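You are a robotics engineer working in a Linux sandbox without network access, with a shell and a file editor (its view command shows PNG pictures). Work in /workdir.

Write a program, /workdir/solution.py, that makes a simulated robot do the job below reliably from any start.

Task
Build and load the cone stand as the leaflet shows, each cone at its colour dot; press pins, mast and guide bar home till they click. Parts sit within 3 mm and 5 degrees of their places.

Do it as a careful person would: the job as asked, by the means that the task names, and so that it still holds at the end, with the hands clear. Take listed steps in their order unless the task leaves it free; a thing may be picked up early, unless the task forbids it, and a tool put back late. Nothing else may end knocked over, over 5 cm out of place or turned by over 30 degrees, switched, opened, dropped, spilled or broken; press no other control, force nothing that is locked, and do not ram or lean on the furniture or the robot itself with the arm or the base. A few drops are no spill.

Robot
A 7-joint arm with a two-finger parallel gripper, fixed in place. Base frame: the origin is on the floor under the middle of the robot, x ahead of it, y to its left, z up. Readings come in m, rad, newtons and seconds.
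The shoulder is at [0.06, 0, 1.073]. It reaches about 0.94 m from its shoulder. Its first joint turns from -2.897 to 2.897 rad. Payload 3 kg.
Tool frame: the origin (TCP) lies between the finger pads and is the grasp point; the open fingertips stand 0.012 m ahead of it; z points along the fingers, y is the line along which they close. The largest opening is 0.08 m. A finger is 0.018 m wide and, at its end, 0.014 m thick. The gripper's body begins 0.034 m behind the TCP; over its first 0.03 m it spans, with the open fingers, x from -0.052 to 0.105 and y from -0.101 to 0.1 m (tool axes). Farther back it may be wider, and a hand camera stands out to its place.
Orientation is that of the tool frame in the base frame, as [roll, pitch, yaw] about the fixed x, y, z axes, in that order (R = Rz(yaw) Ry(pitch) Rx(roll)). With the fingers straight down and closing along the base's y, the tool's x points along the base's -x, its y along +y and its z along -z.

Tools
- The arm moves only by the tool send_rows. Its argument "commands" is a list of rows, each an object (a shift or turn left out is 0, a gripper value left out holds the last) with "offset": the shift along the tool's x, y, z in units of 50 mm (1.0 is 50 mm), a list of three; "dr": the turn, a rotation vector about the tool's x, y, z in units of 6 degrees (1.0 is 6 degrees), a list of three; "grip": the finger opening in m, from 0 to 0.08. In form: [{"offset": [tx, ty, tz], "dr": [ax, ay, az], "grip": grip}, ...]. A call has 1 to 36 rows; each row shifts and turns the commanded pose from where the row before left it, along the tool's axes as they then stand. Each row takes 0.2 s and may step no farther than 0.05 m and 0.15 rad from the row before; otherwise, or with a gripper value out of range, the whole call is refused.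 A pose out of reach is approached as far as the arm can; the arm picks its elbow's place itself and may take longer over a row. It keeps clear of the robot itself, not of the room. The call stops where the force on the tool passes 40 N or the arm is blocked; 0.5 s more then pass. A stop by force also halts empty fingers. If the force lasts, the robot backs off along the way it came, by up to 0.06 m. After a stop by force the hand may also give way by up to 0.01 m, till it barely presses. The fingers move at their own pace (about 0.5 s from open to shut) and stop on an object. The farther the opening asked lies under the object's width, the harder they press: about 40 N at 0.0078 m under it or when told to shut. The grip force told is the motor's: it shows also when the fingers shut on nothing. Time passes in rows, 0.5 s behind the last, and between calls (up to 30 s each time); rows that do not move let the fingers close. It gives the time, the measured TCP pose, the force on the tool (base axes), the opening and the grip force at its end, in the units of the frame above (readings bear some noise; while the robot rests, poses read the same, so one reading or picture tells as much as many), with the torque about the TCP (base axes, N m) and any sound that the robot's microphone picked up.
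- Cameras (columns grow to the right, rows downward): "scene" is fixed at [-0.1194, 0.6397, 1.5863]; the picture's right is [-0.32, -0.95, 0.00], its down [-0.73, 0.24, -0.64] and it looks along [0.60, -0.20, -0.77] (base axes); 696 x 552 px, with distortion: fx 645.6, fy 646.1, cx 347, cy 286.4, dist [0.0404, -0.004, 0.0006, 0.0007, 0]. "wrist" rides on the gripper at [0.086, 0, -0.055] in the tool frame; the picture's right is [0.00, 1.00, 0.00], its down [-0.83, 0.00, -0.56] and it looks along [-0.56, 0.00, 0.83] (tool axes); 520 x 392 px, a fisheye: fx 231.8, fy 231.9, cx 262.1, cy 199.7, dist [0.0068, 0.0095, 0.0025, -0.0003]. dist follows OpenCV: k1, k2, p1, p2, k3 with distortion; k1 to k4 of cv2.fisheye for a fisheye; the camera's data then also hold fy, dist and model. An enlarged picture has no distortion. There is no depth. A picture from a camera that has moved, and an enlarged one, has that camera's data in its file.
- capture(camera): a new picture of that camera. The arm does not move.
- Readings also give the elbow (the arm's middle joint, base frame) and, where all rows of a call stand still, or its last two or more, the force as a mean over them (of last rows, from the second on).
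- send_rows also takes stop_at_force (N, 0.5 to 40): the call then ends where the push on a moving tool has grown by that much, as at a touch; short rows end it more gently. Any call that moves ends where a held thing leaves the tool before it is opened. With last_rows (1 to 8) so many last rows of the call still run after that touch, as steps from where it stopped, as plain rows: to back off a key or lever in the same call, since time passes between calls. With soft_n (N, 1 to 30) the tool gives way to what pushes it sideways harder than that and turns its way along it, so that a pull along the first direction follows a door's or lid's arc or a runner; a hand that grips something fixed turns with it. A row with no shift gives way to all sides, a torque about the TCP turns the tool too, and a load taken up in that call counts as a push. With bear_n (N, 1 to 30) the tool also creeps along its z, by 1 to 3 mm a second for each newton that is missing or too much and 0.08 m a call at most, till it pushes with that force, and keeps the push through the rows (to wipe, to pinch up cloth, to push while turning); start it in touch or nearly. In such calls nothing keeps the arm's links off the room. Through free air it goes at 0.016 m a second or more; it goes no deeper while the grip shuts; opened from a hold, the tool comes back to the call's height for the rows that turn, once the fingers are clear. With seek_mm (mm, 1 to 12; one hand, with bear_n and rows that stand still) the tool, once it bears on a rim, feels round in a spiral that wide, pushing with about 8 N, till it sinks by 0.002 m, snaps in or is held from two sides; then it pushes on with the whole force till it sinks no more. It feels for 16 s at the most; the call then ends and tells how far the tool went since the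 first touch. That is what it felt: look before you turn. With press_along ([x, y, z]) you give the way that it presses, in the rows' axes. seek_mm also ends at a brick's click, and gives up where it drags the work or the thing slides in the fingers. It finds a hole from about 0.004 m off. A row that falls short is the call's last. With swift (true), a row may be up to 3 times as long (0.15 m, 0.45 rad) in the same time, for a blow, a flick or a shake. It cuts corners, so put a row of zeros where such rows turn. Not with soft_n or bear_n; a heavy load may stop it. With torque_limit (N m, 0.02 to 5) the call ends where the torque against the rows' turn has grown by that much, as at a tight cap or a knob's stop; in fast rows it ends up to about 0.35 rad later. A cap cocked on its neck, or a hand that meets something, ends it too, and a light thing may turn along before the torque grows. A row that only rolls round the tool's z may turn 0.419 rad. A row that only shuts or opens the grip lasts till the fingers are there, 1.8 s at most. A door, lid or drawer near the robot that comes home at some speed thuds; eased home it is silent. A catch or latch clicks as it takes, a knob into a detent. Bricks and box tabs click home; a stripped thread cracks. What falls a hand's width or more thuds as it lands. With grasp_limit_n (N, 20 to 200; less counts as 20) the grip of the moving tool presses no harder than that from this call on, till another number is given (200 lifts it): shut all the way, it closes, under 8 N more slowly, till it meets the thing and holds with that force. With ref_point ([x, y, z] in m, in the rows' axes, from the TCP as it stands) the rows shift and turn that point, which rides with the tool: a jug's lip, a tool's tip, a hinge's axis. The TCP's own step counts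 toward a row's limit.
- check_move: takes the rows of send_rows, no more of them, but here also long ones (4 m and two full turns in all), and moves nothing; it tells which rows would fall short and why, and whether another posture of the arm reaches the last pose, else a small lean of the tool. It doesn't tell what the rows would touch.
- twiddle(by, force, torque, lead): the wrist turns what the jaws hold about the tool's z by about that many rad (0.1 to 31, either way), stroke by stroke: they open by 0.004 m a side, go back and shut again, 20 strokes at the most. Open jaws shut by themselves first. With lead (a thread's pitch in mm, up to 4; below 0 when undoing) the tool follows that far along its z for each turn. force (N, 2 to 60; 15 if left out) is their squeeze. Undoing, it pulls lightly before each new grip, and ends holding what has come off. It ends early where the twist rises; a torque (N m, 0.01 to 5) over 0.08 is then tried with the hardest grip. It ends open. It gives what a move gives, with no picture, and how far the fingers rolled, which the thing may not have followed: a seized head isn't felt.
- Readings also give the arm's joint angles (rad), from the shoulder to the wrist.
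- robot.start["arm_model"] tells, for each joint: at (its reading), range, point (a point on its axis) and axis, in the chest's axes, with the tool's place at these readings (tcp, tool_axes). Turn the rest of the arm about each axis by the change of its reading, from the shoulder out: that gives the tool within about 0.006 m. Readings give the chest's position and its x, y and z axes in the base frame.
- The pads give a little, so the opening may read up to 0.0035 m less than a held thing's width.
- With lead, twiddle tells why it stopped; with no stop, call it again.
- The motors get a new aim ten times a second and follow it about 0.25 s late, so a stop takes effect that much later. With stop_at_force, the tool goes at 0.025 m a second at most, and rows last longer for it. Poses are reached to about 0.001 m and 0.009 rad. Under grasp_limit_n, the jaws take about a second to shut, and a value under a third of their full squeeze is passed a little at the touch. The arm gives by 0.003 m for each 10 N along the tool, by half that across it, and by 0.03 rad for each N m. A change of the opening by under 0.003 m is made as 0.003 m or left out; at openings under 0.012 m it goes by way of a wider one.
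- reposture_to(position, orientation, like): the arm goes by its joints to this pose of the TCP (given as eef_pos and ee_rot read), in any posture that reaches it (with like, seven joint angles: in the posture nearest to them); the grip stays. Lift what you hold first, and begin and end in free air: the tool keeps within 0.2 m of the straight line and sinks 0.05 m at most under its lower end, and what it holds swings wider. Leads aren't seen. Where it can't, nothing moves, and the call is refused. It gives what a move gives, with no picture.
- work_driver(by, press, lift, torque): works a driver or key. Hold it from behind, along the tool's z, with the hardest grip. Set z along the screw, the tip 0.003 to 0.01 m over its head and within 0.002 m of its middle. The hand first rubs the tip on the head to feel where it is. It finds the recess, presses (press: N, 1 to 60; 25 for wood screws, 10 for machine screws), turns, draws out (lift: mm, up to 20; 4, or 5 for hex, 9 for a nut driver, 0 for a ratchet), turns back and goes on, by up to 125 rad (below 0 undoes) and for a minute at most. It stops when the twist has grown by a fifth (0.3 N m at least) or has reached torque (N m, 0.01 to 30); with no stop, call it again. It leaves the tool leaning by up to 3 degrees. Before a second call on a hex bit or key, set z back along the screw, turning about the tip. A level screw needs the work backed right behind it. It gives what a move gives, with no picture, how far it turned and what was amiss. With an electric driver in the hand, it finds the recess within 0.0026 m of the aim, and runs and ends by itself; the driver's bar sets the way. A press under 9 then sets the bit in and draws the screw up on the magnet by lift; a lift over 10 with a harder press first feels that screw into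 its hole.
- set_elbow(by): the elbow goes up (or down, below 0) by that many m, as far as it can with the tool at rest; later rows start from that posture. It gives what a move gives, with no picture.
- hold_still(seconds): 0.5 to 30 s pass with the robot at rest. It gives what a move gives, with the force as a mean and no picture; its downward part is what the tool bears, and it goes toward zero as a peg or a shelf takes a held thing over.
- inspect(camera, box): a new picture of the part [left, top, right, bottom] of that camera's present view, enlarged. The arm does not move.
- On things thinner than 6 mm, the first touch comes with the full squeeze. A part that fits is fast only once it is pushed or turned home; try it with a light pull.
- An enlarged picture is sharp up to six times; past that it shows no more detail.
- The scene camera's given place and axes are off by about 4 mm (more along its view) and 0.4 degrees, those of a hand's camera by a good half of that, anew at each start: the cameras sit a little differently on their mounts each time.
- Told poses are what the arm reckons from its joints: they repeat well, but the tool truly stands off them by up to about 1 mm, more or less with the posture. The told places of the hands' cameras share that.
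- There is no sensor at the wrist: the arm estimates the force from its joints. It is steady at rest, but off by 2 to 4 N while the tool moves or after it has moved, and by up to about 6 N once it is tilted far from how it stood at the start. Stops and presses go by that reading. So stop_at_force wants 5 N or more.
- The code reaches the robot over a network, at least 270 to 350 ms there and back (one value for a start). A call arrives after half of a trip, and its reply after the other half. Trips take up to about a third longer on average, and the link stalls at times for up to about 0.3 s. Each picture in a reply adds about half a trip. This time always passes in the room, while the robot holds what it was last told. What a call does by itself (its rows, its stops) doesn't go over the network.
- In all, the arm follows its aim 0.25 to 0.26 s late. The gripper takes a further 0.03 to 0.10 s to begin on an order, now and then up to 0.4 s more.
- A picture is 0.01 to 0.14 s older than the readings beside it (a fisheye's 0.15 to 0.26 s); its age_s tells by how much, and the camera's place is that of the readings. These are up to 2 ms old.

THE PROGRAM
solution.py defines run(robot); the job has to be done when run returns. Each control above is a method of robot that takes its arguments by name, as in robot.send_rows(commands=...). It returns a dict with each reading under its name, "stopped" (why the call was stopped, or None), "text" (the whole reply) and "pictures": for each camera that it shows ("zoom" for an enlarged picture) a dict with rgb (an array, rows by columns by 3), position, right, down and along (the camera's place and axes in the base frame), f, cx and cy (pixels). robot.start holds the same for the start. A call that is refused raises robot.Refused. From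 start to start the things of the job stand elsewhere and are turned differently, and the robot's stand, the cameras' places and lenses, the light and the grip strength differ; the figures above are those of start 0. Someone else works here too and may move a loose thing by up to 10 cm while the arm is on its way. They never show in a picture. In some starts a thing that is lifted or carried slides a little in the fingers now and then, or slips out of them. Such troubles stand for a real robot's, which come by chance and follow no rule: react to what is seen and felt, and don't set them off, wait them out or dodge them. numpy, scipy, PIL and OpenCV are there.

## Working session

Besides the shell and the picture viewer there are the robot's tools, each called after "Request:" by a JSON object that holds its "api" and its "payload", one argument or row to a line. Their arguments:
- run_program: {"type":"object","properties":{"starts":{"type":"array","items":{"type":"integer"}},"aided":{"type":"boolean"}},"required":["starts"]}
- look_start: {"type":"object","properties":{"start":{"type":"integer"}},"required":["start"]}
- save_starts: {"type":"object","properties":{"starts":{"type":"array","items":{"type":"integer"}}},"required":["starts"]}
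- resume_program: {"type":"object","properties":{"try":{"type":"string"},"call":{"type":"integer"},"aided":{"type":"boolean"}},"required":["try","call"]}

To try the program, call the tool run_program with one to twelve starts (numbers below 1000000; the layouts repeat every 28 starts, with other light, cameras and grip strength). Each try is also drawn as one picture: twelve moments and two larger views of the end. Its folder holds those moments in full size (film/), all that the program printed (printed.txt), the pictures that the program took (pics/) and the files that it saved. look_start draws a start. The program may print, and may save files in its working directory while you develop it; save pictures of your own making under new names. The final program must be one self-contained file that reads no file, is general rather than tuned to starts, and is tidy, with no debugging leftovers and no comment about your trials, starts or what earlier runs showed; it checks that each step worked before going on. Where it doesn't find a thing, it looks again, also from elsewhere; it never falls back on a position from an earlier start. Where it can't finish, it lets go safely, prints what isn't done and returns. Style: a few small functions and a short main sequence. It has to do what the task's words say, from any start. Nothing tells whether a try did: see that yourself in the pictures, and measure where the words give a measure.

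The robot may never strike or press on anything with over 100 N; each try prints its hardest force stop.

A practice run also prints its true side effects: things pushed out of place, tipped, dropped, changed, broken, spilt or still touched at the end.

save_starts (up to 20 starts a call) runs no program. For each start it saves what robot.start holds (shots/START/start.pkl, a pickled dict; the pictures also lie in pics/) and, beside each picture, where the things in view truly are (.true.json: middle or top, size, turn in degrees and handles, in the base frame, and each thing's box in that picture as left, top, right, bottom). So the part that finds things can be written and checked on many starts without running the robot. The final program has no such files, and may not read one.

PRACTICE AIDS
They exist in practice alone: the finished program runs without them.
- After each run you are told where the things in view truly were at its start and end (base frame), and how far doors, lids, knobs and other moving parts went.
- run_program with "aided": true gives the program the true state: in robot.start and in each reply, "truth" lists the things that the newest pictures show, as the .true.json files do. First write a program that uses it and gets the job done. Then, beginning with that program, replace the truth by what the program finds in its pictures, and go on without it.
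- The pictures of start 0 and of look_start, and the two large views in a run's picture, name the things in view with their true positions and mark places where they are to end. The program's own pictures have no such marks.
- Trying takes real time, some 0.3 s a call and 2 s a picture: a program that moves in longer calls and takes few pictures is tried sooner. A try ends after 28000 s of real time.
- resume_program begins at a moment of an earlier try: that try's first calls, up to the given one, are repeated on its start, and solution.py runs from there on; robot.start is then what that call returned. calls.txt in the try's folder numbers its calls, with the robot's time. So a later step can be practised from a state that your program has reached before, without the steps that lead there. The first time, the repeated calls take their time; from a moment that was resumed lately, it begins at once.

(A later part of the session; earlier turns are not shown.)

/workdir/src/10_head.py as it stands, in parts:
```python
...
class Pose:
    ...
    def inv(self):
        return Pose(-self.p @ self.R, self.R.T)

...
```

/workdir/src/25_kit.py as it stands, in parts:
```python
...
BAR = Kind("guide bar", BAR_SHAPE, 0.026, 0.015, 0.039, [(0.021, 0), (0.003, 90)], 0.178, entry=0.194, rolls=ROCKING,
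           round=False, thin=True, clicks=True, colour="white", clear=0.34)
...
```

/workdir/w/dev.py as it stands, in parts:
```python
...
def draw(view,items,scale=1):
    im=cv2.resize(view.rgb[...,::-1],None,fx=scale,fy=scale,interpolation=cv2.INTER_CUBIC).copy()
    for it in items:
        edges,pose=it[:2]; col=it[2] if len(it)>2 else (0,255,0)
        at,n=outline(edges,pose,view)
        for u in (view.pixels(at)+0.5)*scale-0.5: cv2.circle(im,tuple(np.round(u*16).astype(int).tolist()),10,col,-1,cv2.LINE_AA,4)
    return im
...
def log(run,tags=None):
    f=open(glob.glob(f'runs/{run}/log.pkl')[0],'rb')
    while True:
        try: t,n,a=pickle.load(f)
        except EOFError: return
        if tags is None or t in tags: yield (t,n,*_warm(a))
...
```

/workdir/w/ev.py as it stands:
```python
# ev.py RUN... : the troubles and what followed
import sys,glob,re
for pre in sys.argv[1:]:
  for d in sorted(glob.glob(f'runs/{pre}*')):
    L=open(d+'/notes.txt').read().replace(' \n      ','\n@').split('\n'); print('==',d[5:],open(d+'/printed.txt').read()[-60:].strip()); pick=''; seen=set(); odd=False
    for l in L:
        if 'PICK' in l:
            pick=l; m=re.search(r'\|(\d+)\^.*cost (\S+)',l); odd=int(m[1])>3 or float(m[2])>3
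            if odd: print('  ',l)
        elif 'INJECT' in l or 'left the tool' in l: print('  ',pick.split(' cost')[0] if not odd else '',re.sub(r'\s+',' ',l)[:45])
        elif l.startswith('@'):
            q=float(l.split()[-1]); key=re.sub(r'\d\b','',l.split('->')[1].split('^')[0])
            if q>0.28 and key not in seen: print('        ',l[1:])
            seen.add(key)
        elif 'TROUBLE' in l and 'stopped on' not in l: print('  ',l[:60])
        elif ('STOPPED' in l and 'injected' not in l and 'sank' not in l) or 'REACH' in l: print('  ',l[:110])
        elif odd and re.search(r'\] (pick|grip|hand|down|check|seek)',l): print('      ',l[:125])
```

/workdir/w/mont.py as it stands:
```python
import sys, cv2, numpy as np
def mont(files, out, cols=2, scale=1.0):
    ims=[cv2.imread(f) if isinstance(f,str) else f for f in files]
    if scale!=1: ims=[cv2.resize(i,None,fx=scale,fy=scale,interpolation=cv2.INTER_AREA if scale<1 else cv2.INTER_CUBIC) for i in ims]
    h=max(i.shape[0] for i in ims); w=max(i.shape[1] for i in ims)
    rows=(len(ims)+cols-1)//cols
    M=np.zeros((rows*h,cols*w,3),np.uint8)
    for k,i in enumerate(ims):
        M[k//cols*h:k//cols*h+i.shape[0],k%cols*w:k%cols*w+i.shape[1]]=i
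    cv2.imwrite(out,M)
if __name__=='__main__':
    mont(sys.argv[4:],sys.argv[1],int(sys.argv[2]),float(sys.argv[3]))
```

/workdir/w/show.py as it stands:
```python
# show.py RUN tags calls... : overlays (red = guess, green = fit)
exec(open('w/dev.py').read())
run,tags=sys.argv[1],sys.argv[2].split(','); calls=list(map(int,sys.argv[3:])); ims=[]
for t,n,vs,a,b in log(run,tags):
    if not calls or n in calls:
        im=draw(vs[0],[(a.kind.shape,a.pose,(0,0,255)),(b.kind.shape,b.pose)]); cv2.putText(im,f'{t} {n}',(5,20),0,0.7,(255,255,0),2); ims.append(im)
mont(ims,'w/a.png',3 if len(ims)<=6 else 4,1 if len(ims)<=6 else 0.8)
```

Request:
{"api": "run_program", "payload": {
  "starts": [112,113,115,116,118,119,121,122],
  "aided": true
}}

```text
start 112: the program ran to its end; ended at 759 s after 404 calls; force stops 2, the hardest at 79 N; side effects: none; picture: runs/037_start112/film.png
truly, at the start (base frame, m): felt pad middle [0.739, 0.414, 0.76], turned -45.0 degrees; cone holder middle [0.623, 0.316, 0.769], turned -141.0 degrees; overlock cone middle [0.234, 0.712, 0.804], turned -45.0 degrees; felt pad middle [0.804, 0.349, 0.76], turned -45.0 degrees; cone holder middle [0.537, 0.318, 0.769], turned 0.0 degrees; overlock cone middle [0.365, 0.667, 0.804], turned -132.0 degrees; felt pad middle [0.675, 0.35, 0.76], turned -45.0 degrees; cone holder middle [0.634, 0.25, 0.769], turned -162.0 degrees; overlock cone middle [0.236, 0.584, 0.804], turned 112.0 degrees; felt pad middle [0.74, 0.285, 0.76], turned -45.0 degrees; cone holder middle [0.46, 0.341, 0.769], turned -146.0 degrees; overlock cone middle [0.3, 0.774, 0.804], turned -45.0 degrees; spool pin middle [0.315, 0.513, 0.791], turned -45.0 degrees; spool pin middle [0.35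, 0.477, 0.791], turned -45.0 degrees; spool pin middle [0.385, 0.442, 0.791], turned -45.0 degrees; spool pin middle [0.421, 0.407, 0.791], turned -45.0 degrees
truly, at the end (base frame, m): felt pad middle [0.564, 0.407, 0.775], turned -65.0 degrees; overlock cone middle [0.4, 0.572, 0.834], turned -61.0 degrees; felt pad middle [0.509, 0.462, 0.775], turned -67.0 degrees; overlock cone middle [0.455, 0.517, 0.834], turned -105.0 degrees; felt pad middle [0.454, 0.517, 0.775], turned -4.0 degrees; overlock cone middle [0.509, 0.462, 0.834], turned 85.0 degrees; felt pad middle [0.399, 0.573, 0.775], turned 21.0 degrees; overlock cone middle [0.565, 0.406, 0.834], turned -110.0 degrees; guide mast middle [0.522, 0.531, 0.86], turned -45.0 degrees; thread guide bar middle [0.522, 0.531, 0.967], turned -45.0 degrees; cone stand base middle [0.493, 0.501, 0.765], turned -45.0 degrees; cone stand kit board middle [0.491, 0.5, 0.757], turned -45.0 degrees
The stand is built and loaded.

start 113: the program ran to its end; ended at 1302 s after 613 calls; force stops 0; side effects: none; picture: runs/037_start113/film.png
truly, at the start (base frame, m): felt pad middle [0.739, 0.414, 0.76], turned -45.0 degrees; cone holder middle [0.453, 0.374, 0.769], turned -165.0 degrees; overlock cone middle [0.215, 0.735, 0.804], turned -110.0 degrees; felt pad middle [0.804, 0.349, 0.76], turned -45.0 degrees; cone holder middle [0.511, 0.332, 0.769], turned -148.0 degrees; overlock cone middle [0.366, 0.73, 0.804], turned 131.0 degrees; felt pad middle [0.675, 0.35, 0.76], turned -45.0 degrees; cone holder middle [0.632, 0.277, 0.769], turned 80.0 degrees; overlock cone middle [0.318, 0.663, 0.804], turned -136.0 degrees; felt pad middle [0.74, 0.285, 0.76], turned -45.0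 degrees; cone holder middle [0.654, 0.155, 0.769], turned 75.0 degrees; overlock cone middle [0.344, 0.854, 0.804], turned -123.0 degrees; spool pin middle [0.315, 0.513, 0.791], turned -45.0 degrees; spool pin middle [0.35, 0.477, 0.791], turned -45.0 degrees; spool pin middle [0.385, 0.442, 0.791], turned -45.0 degrees; spool pin middle [0.421, 0.407, 0.791], turned -45.0 degrees
truly, at the end (base frame, m): felt pad middle [0.509, 0.461, 0.775], turned 5.0 degrees; overlock cone middle [0.399, 0.571, 0.834], turned -121.0 degrees; felt pad middle [0.564, 0.406, 0.775], turned -99.0 degrees; overlock cone middle [0.455, 0.517, 0.834], turned 160.0 degrees; felt pad middle [0.454, 0.516, 0.775], turned -1.0 degrees; overlock cone middle [0.509, 0.461, 0.834], turned 116.0 degrees; felt pad middle [0.399, 0.572, 0.775], turned 17.0 degrees; overlock cone middle [0.565, 0.407, 0.834], turned -155.0 degrees; guide mast middle [0.522, 0.53, 0.86], turned -45.0 degrees; thread guide bar middle [0.595, 0.634, 0.754], turned 145.0 degrees; cone stand base middle [0.493, 0.5, 0.765], turned -45.0 degrees; cone stand kit board middle [0.491, 0.499, 0.757], turned -45.0 degrees; cone stand leaflet middle [0.69, 0.727, 0.873], turned -44.0 degrees
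Stopped (guide bar: it is not in sight and within reach). Not fitted: guide bar

start 115: the program ran to its end; ended at 1052 s after 529 calls; force stops 0; side effects: none; picture: runs/037_start115/film.png
truly, at the start (base frame, m): felt pad middle [0.704, 0.378, 0.76], turned -45.0 degrees; cone holder middle [0.486, 0.276, 0.769], turned 11.0 degrees; overlock cone middle [0.129, 0.667, 0.804], turned 50.0 degrees; felt pad middle [0.769, 0.313, 0.76], turned -45.0 degrees; cone holder middle [0.584, 0.222, 0.769], turned -120.0 degrees; overlock cone middle [0.302, 0.646, 0.804], turned -48.0 degrees; felt pad middle [0.64, 0.315, 0.76], turned -45.0 degrees; cone holder middle [0.559, 0.295, 0.769], turned 137.0 degrees; overlock cone middle [0.2, 0.535, 0.804], turned 152.0 degrees; felt pad middle [0.705, 0.25, 0.76], turned -45.0 degrees; cone holder middle [0.535, 0.139, 0.765], turned -56.0 degrees; overlock cone middle [0.258, 0.786, 0.804], turned 133.0 degrees; spool pin middle [0.279, 0.477, 0.791], turned -45.0 degrees; spool pin middle [0.315, 0.442, 0.791], turned -45.0 degrees; spool pin middle [0.35, 0.407, 0.791], turned -45.0 degrees; spool pin middle [0.385, 0.371, 0.791], turned -45.0 degrees
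truly, at the end (base frame, m): felt pad middle [0.528, 0.371, 0.775], turned -6.0 degrees; overlock cone middle [0.364, 0.536, 0.834], turned 31.0 degrees; felt pad middle [0.474, 0.426, 0.775], turned 24.0 degrees; overlock cone middle [0.419, 0.482, 0.834], turned -18.0 degrees; felt pad middle [0.419, 0.481, 0.775], turned -8.0 degrees; overlock cone middle [0.474, 0.426, 0.834], turned 121.0 degrees; felt pad middle [0.363, 0.536, 0.775], turned 10.0 degrees; overlock cone middle [0.53, 0.372, 0.834], turned 56.0 degrees; guide mast middle [0.487, 0.494, 0.86], turned 135.0 degrees; thread guide bar middle [0.487, 0.494, 0.967], turned -45.0 degrees; cone stand base middle [0.458, 0.465, 0.765], turned -45.0 degrees; cone stand kit board middle [0.456, 0.463, 0.757], turned -45.0 degrees
The stand is built and loaded.

start 116: the program ran to its end; ended at 1257 s after 689 calls; force stops 0; side effects: none; picture: runs/037_start116/film.png
truly, at the start (base frame, m): felt pad middle [0.597, 0.414, 0.76], turned -45.0 degrees; cone holder middle [0.314, 0.365, 0.769], turned 27.0 degrees; overlock cone middle [0.119, 0.735, 0.804], turned 66.0 degrees; felt pad middle [0.662, 0.349, 0.76], turned -45.0 degrees; cone holder middle [0.403, 0.304, 0.769], turned -45.0 degrees; overlock cone middle [0.226, 0.707, 0.804], turned -45.0 degrees; felt pad middle [0.534, 0.35, 0.76], turned -45.0 degrees; cone holder middle [0.512, 0.239, 0.769], turned 116.0 degrees; overlock cone middle [0.159, 0.6, 0.804], turned -140.0 degrees; felt pad middle [0.599, 0.285, 0.76], turned -45.0 degrees; cone holder middle [0.51, 0.124, 0.769], turned -92.0 degrees; overlock cone middle [0.25, 0.813, 0.804], turned 26.0 degrees; spool pin middle [0.173, 0.513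, 0.791], turned -45.0 degrees; spool pin middle [0.209, 0.477, 0.791], turned -45.0 degrees; spool pin middle [0.244, 0.442, 0.791], turned -45.0 degrees; spool pin middle [0.279, 0.407, 0.791], turned -45.0 degrees
truly, at the end (base frame, m): felt pad middle [0.422, 0.406, 0.775], turned -111.0 degrees; overlock cone middle [0.257, 0.572, 0.834], turned 49.0 degrees; felt pad middle [0.367, 0.461, 0.775], turned 28.0 degrees; overlock cone middle [0.312, 0.517, 0.834], turned -39.0 degrees; felt pad middle [0.312, 0.516, 0.775], turned -3.0 degrees; overlock cone middle [0.367, 0.461, 0.834], turned -89.0 degrees; felt pad middle [0.257, 0.571, 0.775], turned 46.0 degrees; cone holder middle [0.423, 0.406, 0.799], turned 1.0 degrees; overlock cone middle [0.423, 0.408, 0.834], turned 45.0 degrees; guide mast middle [0.381, 0.53, 0.86], turned 135.0 degrees; thread guide bar middle [0.381, 0.53, 0.967], turned -45.0 degrees; cone stand base middle [0.352, 0.5, 0.765], turned -45.0 degrees; cone stand kit board middle [0.35, 0.499, 0.757], turned -45.0 degrees
The stand is built and loaded.

start 118: the program ran to its end; ended at 2003 s after 993 calls; force stops 0; side effects: none; picture: runs/037_start118/film.png
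truly, at the start (base frame, m): felt pad middle [0.633, 0.378, 0.76], turned -45.0 degrees; cone holder middle [0.39, 0.32, 0.769], turned 26.0 degrees; overlock cone middle [0.058, 0.676, 0.804], turned -55.0 degrees; felt pad middle [0.698, 0.313, 0.76], turned -45.0 degrees; cone holder middle [0.543, 0.253, 0.769], turned 58.0 degrees; overlock cone middle [0.211, 0.625, 0.804], turned -49.0 degrees; felt pad middle [0.569, 0.315, 0.76], turned -45.0 degrees; cone holder middle [0.426, 0.269, 0.769], turned 156.0 degrees; overlock cone middle [0.153, 0.534, 0.804], turned 54.0 degrees; felt pad middle [0.634, 0.25, 0.76], turned -45.0 degrees; cone holder middle [0.549, 0.088, 0.769], turned 56.0 degrees; overlock cone middle [0.223, 0.795, 0.804], turned -35.0 degrees; spool pin middle [0.209, 0.477, 0.791], turned -45.0 degrees; spool pin middle [0.244, 0.442, 0.791], turned -45.0 degrees; spool pin middle [0.279, 0.407, 0.791], turned -45.0 degrees; spool pin middle [0.315, 0.371, 0.791], turned -45.0 degrees
truly, at the end (base frame, m): felt pad middle [0.459, 0.37, 0.775], turned -170.0 degrees; overlock cone middle [0.293, 0.537, 0.834], turned 88.0 degrees; felt pad middle [0.404, 0.426, 0.775], turned 26.0 degrees; overlock cone middle [0.349, 0.48, 0.834], turned -63.0 degrees; felt pad middle [0.293, 0.536, 0.775], turned 4.0 degrees; overlock cone middle [0.402, 0.426, 0.834], turned 61.0 degrees; felt pad middle [0.348, 0.481, 0.775], turned 5.0 degrees; overlock cone middle [0.459, 0.371, 0.834], turned -37.0 degrees; guide mast middle [0.417, 0.494, 0.86], turned 135.0 degrees; thread guide bar middle [0.445, 0.565, 0.773], turned -45.0 degrees; cone stand base middle [0.387, 0.465, 0.765], turned -45.0 degrees; cone stand kit board middle [0.385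, 0.463, 0.757], turned -45.0 degrees; cone stand leaflet middle [0.593, 0.718, 0.873], turned -35.0 degrees
Stopped (guide bar: it is not in sight and within reach). Not fitted: guide bar

start 119: the program ran to its end; ended at 1475 s after 749 calls; force stops 0; side effects: none; picture: runs/037_start119/film.png
truly, at the start (base frame, m): felt pad middle [0.668, 0.414, 0.76], turned -45.0 degrees; cone holder middle [0.39, 0.37, 0.769], turned -83.0 degrees; overlock cone middle [0.086, 0.691, 0.804], turned 13.0 degrees; felt pad middle [0.733, 0.349, 0.76], turned -45.0 degrees; cone holder middle [0.45, 0.314, 0.769], turned -73.0 degrees; overlock cone middle [0.299, 0.814, 0.804], turned -29.0 degrees; felt pad middle [0.605, 0.35, 0.76], turned -45.0 degrees; cone holder middle [0.562, 0.26, 0.769], turned -3.0 degrees; overlock cone middle [0.222, 0.659, 0.804], turned -22.0 degrees; felt pad middle [0.67, 0.285, 0.76], turned -45.0 degrees; cone holder middle [0.469, 0.248, 0.769], turned 58.0 degrees; overlock cone middle [0.169, 0.781, 0.804], turned -5.0 degrees; spool pin middle [0.244, 0.513, 0.791], turned -45.0 degrees; spool pin middle [0.279, 0.477, 0.791], turned -45.0 degrees; spool pin middle [0.315, 0.442, 0.791], turned -45.0 degrees; spool pin middle [0.35, 0.407, 0.791], turned -45.0 degrees
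truly, at the end (base frame, m): felt pad middle [0.494, 0.406, 0.775], turned -57.0 degrees; overlock cone middle [0.329, 0.571, 0.834], turned -7.0 degrees; felt pad middle [0.439, 0.461, 0.775], turned 30.0 degrees; overlock cone middle [0.384, 0.516, 0.834], turned -18.0 degrees; felt pad middle [0.384, 0.517, 0.775], turned -10.0 degrees; overlock cone middle [0.438, 0.46, 0.834], turned -51.0 degrees; felt pad middle [0.328, 0.571, 0.775], turned 12.0 degrees; overlock cone middle [0.493, 0.406, 0.834], turned -76.0 degrees; guide mast middle [0.452, 0.53, 0.86], turned 135.0 degrees; thread guide bar middle [0.523, 0.605, 0.756], turned -46.0 degrees; cone stand base middle [0.423, 0.5, 0.765], turned -45.0 degrees; cone stand kit board middle [0.421, 0.498, 0.757], turned -45.0 degrees; cone stand leaflet middle [0.721, 0.656, 0.873], turned -58.0 degrees
Stopped (guide bar: it is not in sight and within reach). Not fitted: guide bar

start 121: the program ran to its end; ended at 1175 s after 596 calls; force stops 0; side effects: none; picture: runs/037_start121/film.png
truly, at the start (base frame, m): felt pad middle [0.703, 0.378, 0.76], turned -45.0 degrees; cone holder middle [0.445, 0.311, 0.769], turned -45.0 degrees; overlock cone middle [0.099, 0.635, 0.804], turned -59.0 degrees; felt pad middle [0.769, 0.313, 0.76], turned -45.0 degrees; cone holder middle [0.585, 0.253, 0.769], turned 150.0 degrees; overlock cone middle [0.231, 0.687, 0.804], turned 64.0 degrees; felt pad middle [0.64, 0.315, 0.76], turned -45.0 degrees; cone holder middle [0.49, 0.261, 0.769], turned 159.0 degrees; overlock cone middle [0.247, 0.587, 0.804], turned -45.0 degrees; felt pad middle [0.705, 0.25, 0.76], turned -45.0 degrees; cone holder middle [0.681, 0.076, 0.755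], turned -132.0 degrees; overlock cone middle [0.267, 0.771, 0.804], turned 62.0 degrees; spool pin middle [0.279, 0.477, 0.791], turned -45.0 degrees; spool pin middle [0.315, 0.442, 0.791], turned -45.0 degrees; spool pin middle [0.35, 0.407, 0.791], turned -45.0 degrees; spool pin middle [0.385, 0.371, 0.791], turned -45.0 degrees
truly, at the end (base frame, m): felt pad middle [0.529, 0.37, 0.775], turned 69.0 degrees; overlock cone middle [0.363, 0.536, 0.834], turned -82.0 degrees; felt pad middle [0.474, 0.426, 0.775], turned 18.0 degrees; overlock cone middle [0.419, 0.482, 0.834], turned 86.0 degrees; felt pad middle [0.419, 0.481, 0.775], turned -9.0 degrees; overlock cone middle [0.474, 0.426, 0.834], turned -70.0 degrees; felt pad middle [0.363, 0.537, 0.775], turned 32.0 degrees; overlock cone middle [0.529, 0.371, 0.834], turned 59.0 degrees; guide mast middle [0.487, 0.494, 0.86], turned 135.0 degrees; thread guide bar middle [0.487, 0.494, 0.967], turned -45.0 degrees; cone stand base middle [0.458, 0.465, 0.765], turned -45.0 degrees; cone stand kit board middle [0.456, 0.463, 0.757], turned -45.0 degrees
The stand is built and loaded.

start 122: the program ran to its end; ended at 1499 s after 876 calls; force stops 20, the hardest at 45 N; side effects: none; picture: runs/037_start122/film.png
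truly, at the start (base frame, m): felt pad middle [0.703, 0.449, 0.76], turned -45.0 degrees; cone holder middle [0.413, 0.413, 0.769], turned -114.0 degrees; overlock cone middle [0.2, 0.791, 0.804], turned 71.0 degrees; felt pad middle [0.769, 0.384, 0.76], turned -45.0 degrees; cone holder middle [0.521, 0.33, 0.769], turned -54.0 degrees; overlock cone middle [0.332, 0.743, 0.804], turned -45.0 degrees; felt pad middle [0.64, 0.385, 0.76], turned -45.0 degrees; cone holder middle [0.595, 0.313, 0.769], turned -60.0 degrees; overlock cone middle [0.159, 0.631, 0.804], turned 32.0 degrees; felt pad middle [0.705, 0.32, 0.76], turned -45.0 degrees; cone holder middle [0.616, 0.203, 0.769], turned -93.0 degrees; overlock cone middle [0.301, 0.832, 0.804], turned -16.0 degrees; spool pin middle [0.279, 0.548, 0.791], turned -45.0 degrees; spool pin middle [0.315, 0.513, 0.791], turned -45.0 degrees; spool pin middle [0.35, 0.477, 0.791], turned -45.0 degrees; spool pin middle [0.385, 0.442, 0.791], turned -45.0 degrees
truly, at the end (base frame, m): felt pad middle [0.704, 0.449, 0.76], turned -45.0 degrees; cone holder middle [0.413, 0.413, 0.769], turned -114.0 degrees; overlock cone middle [0.2, 0.791, 0.804], turned 71.0 degrees; felt pad middle [0.769, 0.384, 0.76], turned -45.0 degrees; cone holder middle [0.521, 0.331, 0.769], turned -54.0 degrees; overlock cone middle [0.332, 0.743, 0.804], turned -45.0 degrees; felt pad middle [0.64, 0.386, 0.76], turned -45.0 degrees; cone holder middle [0.595, 0.314, 0.769], turned -60.0 degrees; overlock cone middle [0.159, 0.632, 0.804], turned 32.0 degrees; felt pad middle [0.705, 0.321, 0.76], turned -45.0 degrees; cone holder middle [0.615, 0.203, 0.769], turned -97.0 degrees; overlock cone middle [0.301, 0.832, 0.804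], turned -16.0 degrees; spool pin middle [0.53, 0.443, 0.797], turned -180.0 degrees; spool pin middle [0.42, 0.553, 0.798], turned -48.0 degrees; spool pin middle [0.475, 0.498, 0.797], turned -156.0 degrees; spool pin middle [0.364, 0.608, 0.798], turned -45.0 degrees
Stopped (pin: it does not go in; the arm was stopped on its way). Not fitted: pin, felt pad, felt pad, felt pad, felt pad, holder, holder, holder, holder, purple cone, yellow cone, teal cone, red cone, mast, guide bar
```

```bash
cd /workdir; python3 w/ev.py 037_start112 037_start122 2>&1 | grep -v "felt.*STOPPED stopped in row [34]" | cut -c1-170 | head -50; grep -n -B6 -A3 "STOPPED.*force\|STOPPED.*blocked" runs/037_start112/notes.txt | cut -c1-200 | head -50
```

```text
== 037_start112 The stand is built and loaded.
   [94]   STOPPED stopped in row 3: the force on the tool passed its limit at 79 N (the readings are from after t
   [88] PICK felt(328,39,-11|0^-76) [106] STOPPED stopped in row 2: the held thin
   [144] PICK felt(235,129,-11|0^-99) [149] STOPPED stopped in row 2: the held thin
   [232]   STOPPED stopped in row 2: the force on the tool passed its limit at 40 N (the readings are from after 
   [263] PICK yell(-208,44,33|0^7) [268] INJECT 5 of 16
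         yell(-208,44,33|0^7) -> yell(-208,45,34|0^64) 0.69
== 037_start122 ple cone, yellow cone, teal cone, red cone, mast, guide bar
   [56] PICK pin(-35,-102,20|0^-151) [61] INJECT 3 of 10
         pin(11,-60,-3|67^42) -> pin(12,-58,-4|70^46) 0.51
   [106] PICK pin(-134,-102,20|0^-178) [111] INJECT 7 of 12
         pin(37,0,4|84^-145) -> pin(36,-1,3|92^-147) 0.57
         pin(31,-41,11|120^-139) -> pin(12,-58,-4|69^46) 0.56
   [176] PICK pin(36,-1,4|90^-147) cost 4.30 rise 10 33 0
       [181] pick q 0.63 [-0.6 -0.3 -0. ] 0.8274
       [184] grip 0.0065 37.3 [ 1.6 -0.3 -1.5]
       [188] hand q 0.39 0.50 [-2.9  0.3  3.1] [-2.8  0.1  1.1] [ -4.2 -11.1   0.4] 0.0065 36.8
       [192] hand q 0.52 0.54 [ 1.3 -0.3 -0.8] [ 1.3 -0.3 -0.7] [-0.8  0.7 -0. ] 0.0065 36.5
       [198] check q 0.41 [ 2.  -0.5 -1. ] [57.3  0.   1.2]
   [198] PICK pin(12,-58,-4|69^46) cost 3.62 rise 9 46 39
       [203] pick q 0.44 [-0.3 -1.2 -0.1] 0.8501
       [206] grip 0.0067 36.9 [-0.6  0.4 -2.2]
       [208] hand q 0.63 0.63 [-0.8  0.1  1.3] [0.1 0.2 0.8] [-0.1  0.8 -0. ] 0.0067 37.0
       [211] down 2.1 of 0.0 [-0.   0.7] [-3.0, 0.0, 7.7] False 165 31
       [214] check q 0.62 [0.  0.4 1.2] [ 0.3  0.5 57.3]
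   [233] PICK pin(332,-30,-18|90^0) cost 5.40 rise 13 0 50
       [238] pick q 0.57 [-1.3 -1.6  0.4] 0.5343
       [241] grip 0.0067 37.8 [-2.   1.7 -2.4]
       [246] hand q 0.53 0.53 [ 2.7 -0.  -1.3] [-0.9  0.1  1.5] [-0.2 -3.6 -0. ] 0.0067 37.4
       [249] seek None
       [249] down 10.3 of 0.0 [-2.3  0.5] [-1.5, 0.0, 8.9] False 180 37
       [253] hand q 0.50 0.51 [-2.1 -0.  -0.8] [ 0.7  0.1 -2.9] [-0.1  2.8 -0. ] 0.0065 37.3
       [259] seek None
       [259] down 9.5 of 0.0 [-3.8 -1.7] [-0.7, 0.4, 7.9] False -179 39
       [263] hand q 0.56 0.56 [ 1.1  0.2 -2.7] [-0.3 -2.  -1.6] [ 2.3 -1.5  0. ] 0.0065 37.5
       [266] down 11.0 of 0.0 [-0.3 -0.2] [-1.8, -0.5, 2.1] False 180 38
   [266] TROUBLE it does not go in
         pin(332,-30,-18|90^0) -> pin(338,-33,-19|89^180) 0.43
   [309] PICK pin(338,-33,-18|90^180) cost 2.77 rise 10 180 0
       [314] pick q 0.37 [1.5 1.3 1. ] 0.2783
   [314] PICK pin(338,-31,-18|88^-2) cost 5.58 rise 12 -2 48
       [320] pick q 0.52 [-1.9 -1.1  0.7] 1.2013
       [323] grip 0.0065 37.0 [-0.9  0.8 -2.8]
       [328] hand q 0.56 0.56 [ 1.5 -0.  -0.1] [-0.   0.7  1.1] [-0.8 -1.5 -0. ] 0.0065 36.8
       [333] down -2.0 of 0.0 [0.5 0.4] [-0.8, 0.3, 1.0] False -180 39
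       [336] check q 0.53 [-0.4  0.4 -1.2] [ 1.2  0.1 57.3]
   [353]   STOPPED stopped in row 2: the force on the tool passed its limit at 43 N (the readings are from after 
   [377]   STOPPED stopped in row 2: the force on the tool passed its limit at 42 N (the readings are from after 
   [383] PICK pin(116,3,26|4^110) cost 1.62 rise 0 90 4
       [385] pick q 0.60 [-0.3  0.1  0.4] 0.3172
43-[84]   HEARD snap
44-[84] press [ 0.7  0.3 -4.3] [-2.1, -2.6, 15.3] True
45-[88] check q 0.73 [-0.2  0.1  0.4] [-0.  -0.1 57.3]
46-[88] PICK felt(328,39,-11|0^-76) cost 0.69 rise 0 59 0
47-[90] pick q 0.69 [-1.5 -0.4  0. ] 0.187
48-[93]   STOPPED stopped in row 4: the held thing left the tool; the commanded pose is now the measured one
49:[94]   STOPPED stopped in row 3: the force on the tool passed its limit at 79 N (the readings are from after the stop); the commanded pose is now the measured one
50-[97]   EMPTY 0.0524
51-[100]   STOPPED stopped in row 4: the held thing left the tool; the commanded pose is now the measured one
52-[103]   EMPTY 0.0513
--
101-[216] check q 0.49 [-0.3 -0.   0.2] [ 0.1 -0.4 57.3]
102-[216] PICK guid(-30,136,-9|0^-0) cost 0.62 rise 0 180 0
103-[219] doubt q 0.45
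104-[223] pick q 0.38 [-1.7 -2.2  1.3] 0.8585
105-[226] grip 0.0151 38.0 [-0.5  0.9  0.7]
106-[230] hand q 0.50 0.50 [ 0.1 -0.1  0.9] [-0.4  0.2  0.9] [-0.6 -1.1  0.3] 0.0151 38.2
107:[232]   STOPPED stopped in row 2: the force on the tool passed its limit at 40 N (the readings are from after the stop); the commanded pose is now the measured one
108-[236] check q 0.35 [-2.7 -0.2 -0.7] [-0.2 -0.3 57.3]
109-[236] PICK purp(-333,-17,33|0^-124) cost 0.00 rise 0 121 0
110-[238] pick q 0.63 [-0.7 -0.8 -0.4] 0.2536
```

```bash
cd /workdir; sed -n '/^\[314\] PICK/,/^\[440\]/p' runs/037_start122/notes.txt | cut -c1-130 | head -60; cat w/q.py; python3 w/q.py 037_start112 90 100;  python3 w/q.py 037_start112 229 235
```

```text
[314] PICK pin(338,-31,-18|88^-2) cost 5.58 rise 12 -2 48
[317] doubt q 0.44
[320] pick q 0.52 [-1.9 -1.1  0.7] 1.2013
[323] grip 0.0065 37.0 [-0.9  0.8 -2.8]
[328] hand q 0.56 0.56 [ 1.5 -0.  -0.1] [-0.   0.7  1.1] [-0.8 -1.5 -0. ] 0.0065 36.8
[333] down -2.0 of 0.0 [0.5 0.4] [-0.8, 0.3, 1.0] False -180 39
[336] check q 0.53 [-0.4  0.4 -1.2] [ 1.2  0.1 57.3]
[336] PICK pin(117,0,26|1^4) cost 1.62 rise 0 60 1
[338] pick q 0.58 [ 0.2 -0.   0.1] 2.0501
[341] grip 0.0076 36.5 [ 0.4  0.2 -0.2]
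[343] hand q 0.62 0.62 [ 4.3  0.2 -1.9] [ 2.2  0.1 -2. ] [ 0.1 -1.6 -0. ] 0.0076 36.6
[345] down 1.0 of 0.0 [ 0.2 -0.2] [-1.1, -0.7, 1.8] False 90 3
[346] press [ 0.1  0.2 -0. ] [-2.3, -1.9, 7.7] False
[347] press [ 0.3  0.4 -0. ] [-3.9, -3.3, 13.9] False
[348] press [ 0.4  0.5 -0. ] [-4.2, -2.0, 17.9] False
[349] press [0.5 0.6 0.1] [-4.4, -1.4, 23.7] False
[350] press [ 0.5  0.7 -0. ] [-4.6, -2.3, 28.8] False
[351] press [ 0.5  0.7 -0. ] [-4.6, -1.5, 34.0] False
[352] press [ 0.6  0.7 -0.1] [-3.8, -2.6, 39.7] False
[353]   STOPPED stopped in row 2: the force on the tool passed its limit at 43 N (the readings are from after the stop); the comma
[353] press [ 0.6  0.9 -0. ] [-4.6, -3.4, 6.0] False
[354] press [ 0.6  0.8 -0.1] [-4.2, -1.5, 10.2] False
[358] check q 0.60 [-0.2 -0.5  0.5] [ 0.   3.2 57.2]
[358] PICK pin(117,2,28|3^89) cost 1.61 rise 0 90 3
[360] pick q 0.61 [ 0.1 -0.2 -0. ] 0.1085
[363] grip 0.0076 37.0 [-0.7 -0.3 -0.1]
[365] hand q 0.63 0.63 [ 4.  -0.  -1.3] [ 0.5 -0.1 -1.4] [ 0.1 -2.7 -0. ] 0.0076 37.0
[370] down 1.5 of 0.0 [ 0.5 -0.3] [-1.0, -0.5, 1.5] False 90 3
[371] press [ 0.1  0.1 -0. ] [-2.4, -1.8, 7.0] False
[372] press [ 0.   0.2 -0. ] [-5.9, -4.8, 13.9] False
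[373] press [ 0.   0.2 -0. ] [-4.0, -4.6, 18.9] False
[374] press [ 0.   0.4 -0. ] [-7.2, -5.1, 24.5] False
[375] press [ 0.2  0.2 -0.1] [-10.4, -8.1, 30.7] False
[376] press [ 0.4  0.2 -0.1] [-9.4, -8.1, 36.3] False
[377]   STOPPED stopped in row 2: the force on the tool passed its limit at 42 N (the readings are from after the stop); the comma
[377] press [0.7 0.1 0.1] [-5.0, -5.0, 7.3] False
[378] press [0.5 0.2 0. ] [-6.4, -5.4, 13.2] False
[379] press [ 0.5  0.2 -0.1] [-5.9, -4.8, 17.5] False
[383] check q 0.59 [ 0.5 -0.2 -1.3] [-1.5  3.9 57.1]
[383] PICK pin(116,3,26|4^110) cost 1.62 rise 0 90 4
[385] pick q 0.60 [-0.3  0.1  0.4] 0.3172
[388] grip 0.0076 37.3 [0.1 0.5 0. ]
[390] hand q 0.63 0.63 [ 4.3  0.1 -2.2] [ 0.2 -0.1 -2.3] [ 0.1 -3.2 -0. ] 0.0076 36.9
[392] down 0.7 of 0.0 [0.4 0.3] [-2.2, -1.2, 1.9] False 90 3
[393] press [ 0.   0.4 -0. ] [-3.5, -1.2, 7.2] False
[394] press [ 0.3  0.4 -0. ] [-5.3, -1.8, 12.9] False
[395] press [0.5 0.2 0. ] [-4.7, -3.6, 18.3] False
[396] press [0.6 0.3 0. ] [-4.6, -2.2, 23.3] False
[397] press [ 0.8  0.7 -0. ] [-3.4, -2.0, 28.4] False
[398] press [ 0.6  0.9 -0. ] [-6.0, -5.0, 36.0] False
[399] press [ 0.6  0.9 -0. ] [-2.9, -1.4, 37.0] False
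[400]   STOPPED stopped in row 2: the force on the tool passed its limit at 43 N (the readings are from after the stop); the comma
[400] press [1.4 1.2 1. ] [-5.3, -2.9, 8.6] False
[401] press [1.1 1.4 0.8] [-1.1, -1.0, 11.1] False
[405] check q 0.60 [ 0.6  0.1 -0.8] [-0.1  0.7 57.3]
[405] PICK pin(117,1,27|1^97) cost 1.60 rise 0 90 1
[407] pick q 0.60 [-0.5  0.9  0.1] 1.4466
[410] grip 0.0076 36.6 [ 0.1  0.2 -0.5]
[412] hand q 0.63 0.63 [ 4.5 -0.  -1.6] [ 2.5 -0.2 -1.7] [ 0.1 -1.6 -0. ] 0.0076 36.7
[417] down 0.9 of 0.0 [ 0.3 -0.4] [-1.4, -0.3, 0.4] False 90 3
exec(open('w/dev.py').read())
run=sys.argv[1]; a,b=map(int,sys.argv[2:4]); base=next(log(run,['survey']))[3]
for t,n,name,q,p,r,w,f,ti in log(run,['q']):
    if a<=n<=b:
        P=base.inv@Pose(p,Rotation.from_euler('xyz',r).as_matrix()); print(n,name[:5],f't{ti:.1f}',np.round(P.p*1e3,1),f'yaw{yaw_of(P.R)/DEG:.0f} tilt{angle(P.axis,-Z)/DEG:.1f} w{w*1e3:.1f} f{f}',np.round(q,2))
91 send_ t155.0 [327.3  36.9  24.2] yaw59 tilt0.3 w80.1 f0.0 [ 0.43  0.95 -0.04  1.33  0.05  0.87  0.13]
92 send_ t157.2 [327.3  36.8  -6.7] yaw59 tilt0.4 w80.1 f0.2 [ 0.43  1.01 -0.04  1.3   0.05  0.83  0.13]
93 send_ t159.6 [327.4  36.9  -6.3] yaw59 tilt0.3 w51.0 f1.5 [ 0.43  1.01 -0.04  1.3   0.05  0.83  0.13]
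94 send_ t161.0 [328.8  37.5  -5.2] yaw59 tilt0.5 w52.9 f2.5 [ 0.42  1.01 -0.04  1.3   0.06  0.84  0.13]
95 send_ t162.2 [330.4  35.9  11.9] yaw59 tilt0.3 w52.4 f0.1 [ 0.43  0.97 -0.04  1.32  0.04  0.85  0.13]
96 hold_ t163.6 [330.2  36.1  12.1] yaw59 tilt0.3 w52.4 f0.1 [ 0.43  0.97 -0.04  1.32  0.04  0.85  0.13]
97 hold_ t164.9 [330.3  36.   12.1] yaw59 tilt0.3 w52.4 f0.1 [ 0.43  0.97 -0.04  1.32  0.04  0.85  0.13]
98 send_ t166.8 [330.3  36.   12.1] yaw59 tilt0.3 w80.1 f0.0 [ 0.43  0.97 -0.04  1.32  0.04  0.85  0.13]
99 send_ t168.5 [327.4  36.6  -7.1] yaw59 tilt0.2 w80.1 f0.1 [ 0.43  1.01 -0.04  1.31  0.05  0.83  0.13]
100 send_ t171.0 [327.5  36.7  -6.9] yaw59 tilt0.2 w51.3 f0.5 [ 0.43  1.   -0.04  1.31  0.05  0.83  0.13]
231 send_ t429.7 [240.8 -91.7  18.3] yaw-0 tilt1.1 w15.1 f37.9 [ 0.45  0.57 -0.    2.05  0.03  0.52  1.21]
232 send_ t431.6 [240.9 -91.6  -1.4] yaw-0 tilt1.1 w15.1 f37.8 [ 0.45  0.62 -0.    2.04  0.04  0.49  1.2 ]
233 send_ t432.8 [240.8 -91.7  -1.5] yaw-0 tilt1.1 w15.1 f38.0 [ 0.45  0.62 -0.    2.04  0.04  0.49  1.2 ]
234 send_ t434.6 [240.9 -91.6  -1.5] yaw-0 tilt1.1 w39.1 f0.0 [ 0.45  0.62 -0.    2.04  0.04  0.49  1.2 ]
235 send_ t436.3 [241.6 -91.5  59.1] yaw-0 tilt1.1 w39.1 f0.0 [ 0.46  0.48 -0.01  2.07  0.03  0.6   1.21]
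```

```bash
cd /workdir; cat > w/t45.py <<'E'
exec(open('w/dev.py').read())
run,name=sys.argv[1:3]; a,b=map(int,sys.argv[3:5]); base=next(log(run,['survey']))[3]; last=None
for t,n,s in log(run,['truth']):
    if a<=n<=b:
        now=[(np.round(base.inv(th['centre'])*1e3).tolist(),th.get('tilt'),th.get('yaw')) for th in eval(s) if name in th['name']]
        now=[x for x in now if len(sys.argv)<6 or x[0][0]>float(sys.argv[5])]
        if now and now!=last: print(n,now); last=now
E
python3 w/t45.py 037_start122 pin 170 360 100 | head -30; python3 w/show.py 037_start122 pick 181 238 314 320 338 360
```

```text
185 [([327.0, -29.0, 3.0], 89, 45.0)]
189 [([329.0, -29.0, 13.0], 101, 35.0)]
190 [([329.0, -30.0, 13.0], 101, 35.0)]
193 [([329.0, -31.0, 7.0], 100, 36.0)]
194 [([329.0, -29.0, -10.0], 100, 36.0)]
196 [([330.0, -29.0, -18.0], 90, 45.0)]
242 [([158.0, -2.0, 66.0], 166, 154.0)]
243 [([115.0, 0.0, 63.0], 180, -179.0)]
247 [([115.0, 0.0, 52.0], 176, -179.0)]
248 [([115.0, 0.0, 42.0], 175, -179.0)]
249 [([114.0, 0.0, 42.0], 172, -179.0)]
250 [([117.0, -1.0, 62.0], 172, -178.0)]
254 [([114.0, 1.0, 52.0], 175, -178.0)]
255 [([114.0, -1.0, 52.0], 175, -178.0)]
256 [([116.0, 1.0, 52.0], 175, -178.0)]
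257 [([114.0, -1.0, 52.0], 175, -178.0)]
258 [([115.0, 0.0, 42.0], 174, -179.0)]
259 [([112.0, -1.0, 42.0], 170, -175.0)]
260 [([115.0, -1.0, 64.0], 170, -176.0)]
264 [([114.0, 1.0, 53.0], 168, -176.0)]
265 [([115.0, 0.0, 53.0], 168, -176.0)]
266 [([115.0, 0.0, 42.0], 168, -177.0)]
267 [([327.0, -32.0, 83.0], 84, 58.0)]
268 [([337.0, -29.0, 19.0], 80, 54.0)]
269 [([336.0, -29.0, -18.0], 90, 45.0)]
323 [([336.0, -31.0, -18.0], 90, 43.0)]
324 [([159.0, -4.0, 66.0], 164, 155.0)]
325 [([113.0, -1.0, 63.0], 178, -179.0)]
329 [([115.0, 0.0, 51.0], 176, -178.0)]
330 [([116.0, 1.0, 52.0], 176, -178.0)]
```

View /workdir/w/a.png

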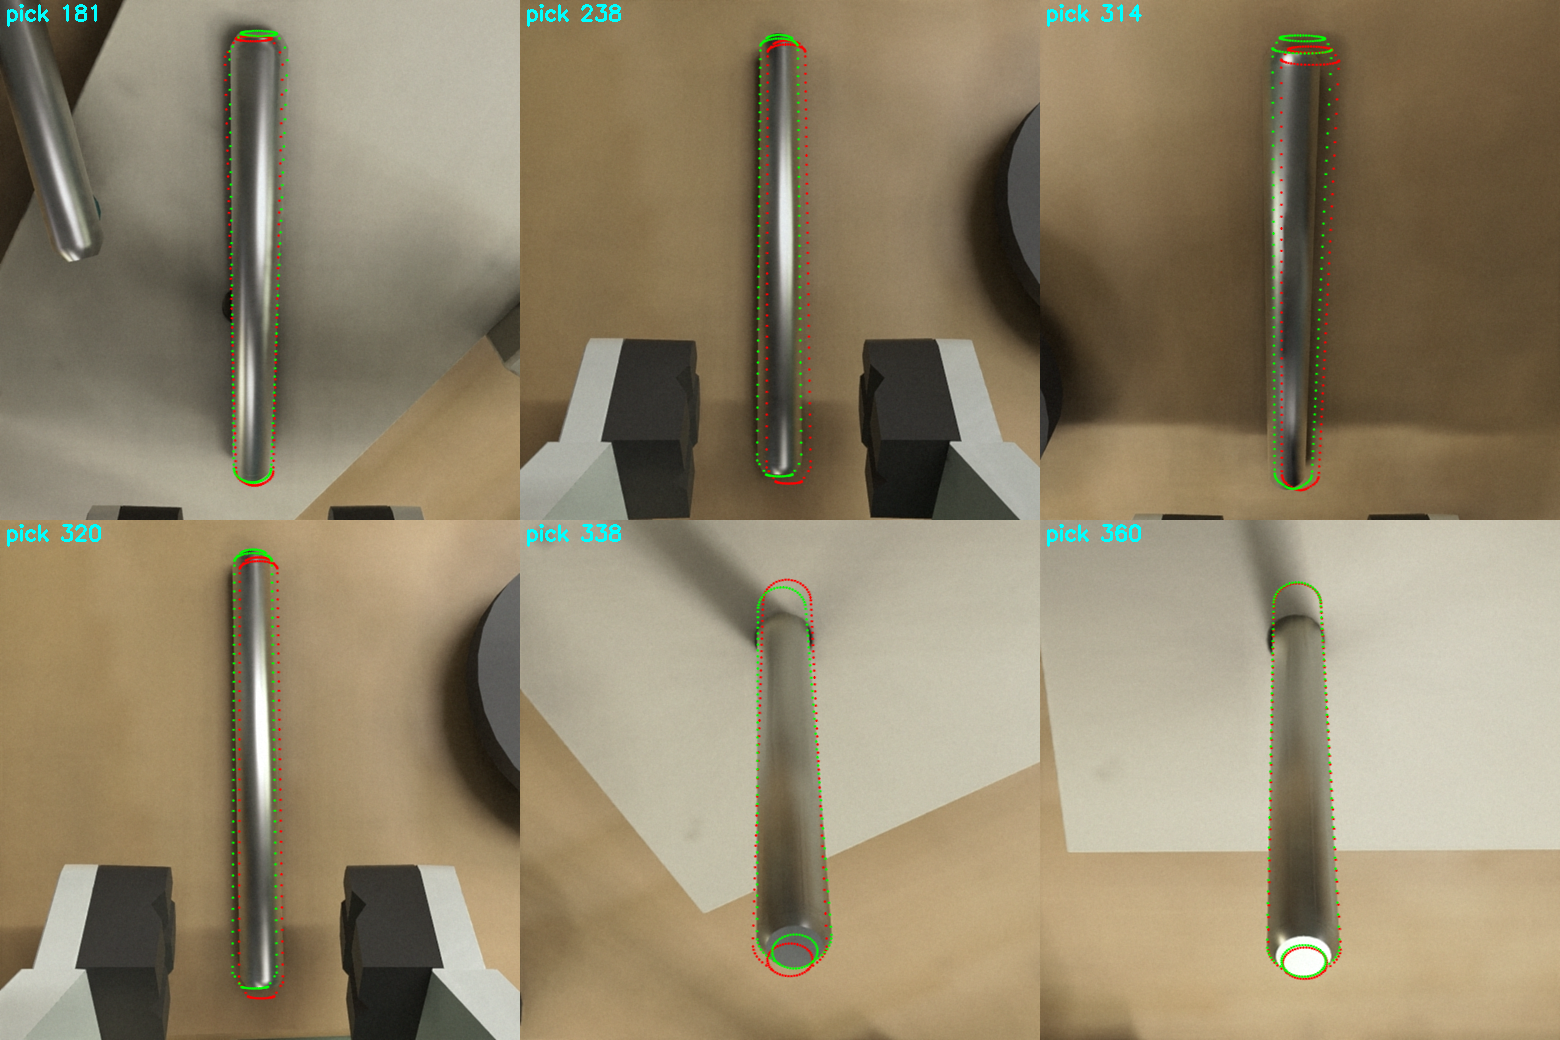

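```bash
cd /workdir; for r in 113 118 119; do python3 w/ev.py 037_start$r 2>&1 | grep -v "felt.*STOPPED stopped in row [234]" | grep -vE "^ +\[[0-9]+\] (pick|grip|hand)" | cut -c1-120 | awk '!s[$0]++' | head -36; python3 w/t45.py 037_start$r bar 200 2000 | tail -2; done
```

```text
== 037_start113 it is not in sight and within reach). Not fitted: guide bar
   [212] PICK guid(-18,157,-9|0^5) [222] INJECT 8 of 26
         guid(-18,157,-9|0^5) -> guid(-22,179,-16|166^8) 0.32
         guid(-21,188,-20|2^-169) -> guid(-24,183,-15|148^-169) 0.38
   [261] PICK teal(-238,8,33|0^-24) [266] INJECT 7 of 16
         teal(-85,10,55|0^0) -> teal(-77,8,81|45^11) 0.80
   [313] PICK teal(-77,8,81|45^11) cost 1.50 rise 0 -169 15
       [322] down 0.2 of 0.0 [-0.2  0.3] [-1.3, 0.9, 5.2] False 90 30
       [325] check q 0.73 [-0.4 -0.4 -0.2] [ 0.   0.5 57.3]
   [349] PICK red(-355,161,33|0^10) cost 6.14 rise 0 111 50
    [354] INJECT 8 of 23
         red(-280,145,23|0^0) -> red(-282,142,32|1^102) 0.68
   [401] PICK red(-282,142,33|0^-37) [406] INJECT 7 of 21
         red(-310,75,1|90^-140) -> red(-310,75,1|95^-146) 0.51
   [459] PICK red(-310,75,2|95^-146) cost 6.18 rise 7 -144 47
       [470] down -0.9 of 0.0 [0.  0.8] [0.4, 1.6, 3.3] False -180 50
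       [473] check q 0.63 [0.7 1.1 0.2] [-0.4 -0.  57.3]
   [503] TROUBLE it is not in sight and within reach
         guid(-22,179,-16|166^8) -> guid(-23,182,-13|158^10) 0.30
   [535] TROUBLE it is not in sight and within reach
   [567] TROUBLE it is not in sight and within reach
   [587] TROUBLE it is not in sight and within reach
   [613] TROUBLE it is not in sight and within reach
== 037_start118 it is not in sight and within reach). Not fitted: guide bar
   [71] PICK pin(-35,-102,21|0^99) [76] INJECT 10 of 11
         pin(43,78,-9|69^-112) -> pin(38,74,-7|73^-114) 0.54
   [119] PICK pin(38,74,-6|73^-114) cost 5.86 rise 10 66 3
   [124] TROUBLE it is not in sight and within reach
   [158] PICK pin(38,74,-6|73^-113) cost 5.86 rise 10 67 3
   [163] TROUBLE it is not in sight and within reach
   [197] PICK pin(38,74,-6|73^-113) cost 5.86 rise 10 67 3
   [202] PICK pin(38,74,-6|107^67) cost 3.32 rise 13 66 17
       [220] check q 0.35 [ 0.6  0.5 -1.4] [ 40.6 -40.4   1.1]
   [220] PICK pin(241,-89,-18|90^-45) cost 5.46 rise 13 -45 50
       [235] down 3.5 of 0.0 [0.1 0.5] [-0.9, 0.4, -2.1] False 180 38
       [238] check q 0.61 [0.2 0.4 3.6] [-1.8  0.1 57.3]
   [358] TROUBLE it is no longer where it was
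         hold(180,-85,-12|0^-180) -> hold(182,-84,-2|0^62) 0.75
   [417] PICK guid(-29,135,-9|0^-0) [428] STOPPED stopped in row 5: the held thin
   [474] PICK guid(-30,128,-7|22^-180) cost 4.02 rise 0 177 10
   [481] PICK guid(-39,131,-10|27^180) cost 4.45 rise 0 180 7
   [488] TROUBLE it is no longer where it was
   [540] PICK yell(-238,4,33|0^180) [546] STOPPED stopped in row 5: the held thin
         yell(-238,4,33|0^180) -> yell(-238,5,33|0^105) 0.69
   [609] PICK purp(-382,-67,33|0^136) [614] INJECT 3 of 16
         purp(-470,-80,23|90^-20) -> purp(-471,-79,-8|96^-174) 0.40
   [675] PICK red(-349,134,33|0^-180) [680] INJECT 3 of 24
         red(-349,134,33|0^-180) -> red(-349,133,33|0^111) 0.55
   [743] PICK purp(-471,-79,-7|96^-174) cost 0.57 rise 0 -174 6
       [758] check q 0.53 [4.9 1.8 1.1] [ 3.8 57.  -4.9]
   [758] PICK purp(-231,1,2|95^86) cost 4.89 rise 4 -94 35
       [772] down 0.2 of 0.0 [-0.4  0.5] [-2.9, -1.2, 4.8] False 150 60
       [775] check q 0.83 [-0.5  0.3  0.5] [ 0.1  0.1 57.3]
   [775] PICK mast(166,129,83|0^142) [781] INJECT 3 of 31
         mast(166,129,83|0^142) -> mast(165,129,83|0^88) 0.69
   [839] TROUBLE it is not in sight and within reach
   [885] TROUBLE it is not in sight and within reach
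   [925] TROUBLE it is not in sight and within reach
   [959] TROUBLE it is not in sight and within reach
== 037_start119 it is not in sight and within reach). Not fitted: guide bar
   [133] PICK felt(236,129,-11|0^-107) [139] STOPPED stopped in row 1: the held thin
   [210] PICK guid(-30,135,-9|0^0) [220] INJECT 2 of 36
         guid(-30,135,-9|0^0) -> guid(-31,135,-9|2^0) 0.55
   [267] PICK guid(-31,135,-9|0^0) [277] INJECT 6 of 36
   [326] PICK guid(-31,134,-9|0^0) [336] INJECT 7 of 36
         guid(-31,134,-9|0^0) -> guid(-34,160,-22|20^-0) 0.34
   [391] PICK guid(-31,160,-22|21^-1) cost 4.50 rise 6 179 1
   [410] PICK purp(-373,-87,33|0^65) [415] INJECT 4 of 16
         purp(-373,-87,33|0^65) -> purp(-372,-88,34|0^80) 0.53
   [526] TROUBLE it is not in sight and within reach
         guid(-35,161,-20|0^180) -> guid(-34,160,-21|17^-180) 0.29
         guid(1,160,-19|1^179) -> guid(1,160,-22|19^179) 0.32
   [617] TROUBLE it is not in sight and within reach
         guid(1,158,-17|1^-0) -> guid(0,162,-32|20^-1) 0.33
   [663] TROUBLE it is not in sight and within reach
         guid(-43,161,-22|24^178) -> guid(-45,163,-22|34^179) 0.29
         guid(-36,165,-28|4^177) -> guid(-49,160,-17|127^177) 0.30
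   [709] TROUBLE it is not in sight and within reach
         guid(-49,160,-17|127^177) -> guid(-45,156,-13|127^179) 0.32
   [749] TROUBLE it is not in sight and within reach
```

```bash
cd /workdir; cat > w/t46.py <<'E'
exec(open('w/dev.py').read())
ims=[]
for run,calls in (('037_start113',None),('037_start118',[480]),('037_start119',[396])):
    print(run,[(n,len(vs)) for t,n,vs,a,b in log(run,['pick']) if a.kind is BAR],[(n,[i for i,x in enumerate(g) if x.kind is BAR]) for t,n,g,c in log(run,['close']) if any(x.kind is BAR for x in g)])
for run in ('037_start118','037_start119'):
    t,n,vs,a,b=[x for x in log(run,['pick']) if x[3].kind is BAR][-1]
    ims+=[draw(v,[(BAR.shape,b.pose)]) for v in vs]
mont(ims,'w/a.png',4,0.9)
E
python3 w/t46.py; for r in 113 118 119; do python3 w/t45.py 037_start$r guide 200 2000 | grep -v "^$" | tail -1; done
```

```text
037_start113 [(219, 4)] [(261, [0, 1, 2]), (535, [0, 1]), (567, [0, 1]), (613, [0])]
037_start118 [(424, 4), (481, 4), (488, 4)] [(474, [0, 1, 2, 3]), (540, [0, 1, 2, 3, 4]), (885, [0, 1, 2, 3]), (925, [0, 1, 2]), (959, [0, 1]), (993, [0, 1])]
037_start119 [(217, 4), (274, 4), (333, 4), (398, 4)] [(267, [0, 1, 2, 3]), (326, [0, 1, 2, 3]), (391, [0, 1, 2, 3, 4]), (564, [0, 1, 2]), (617, [0, 1, 2, 3]), (663, [0, 1, 2, 3]), (709, [0, 1, 2, 3]), (749, [0, 1, 2])]
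```

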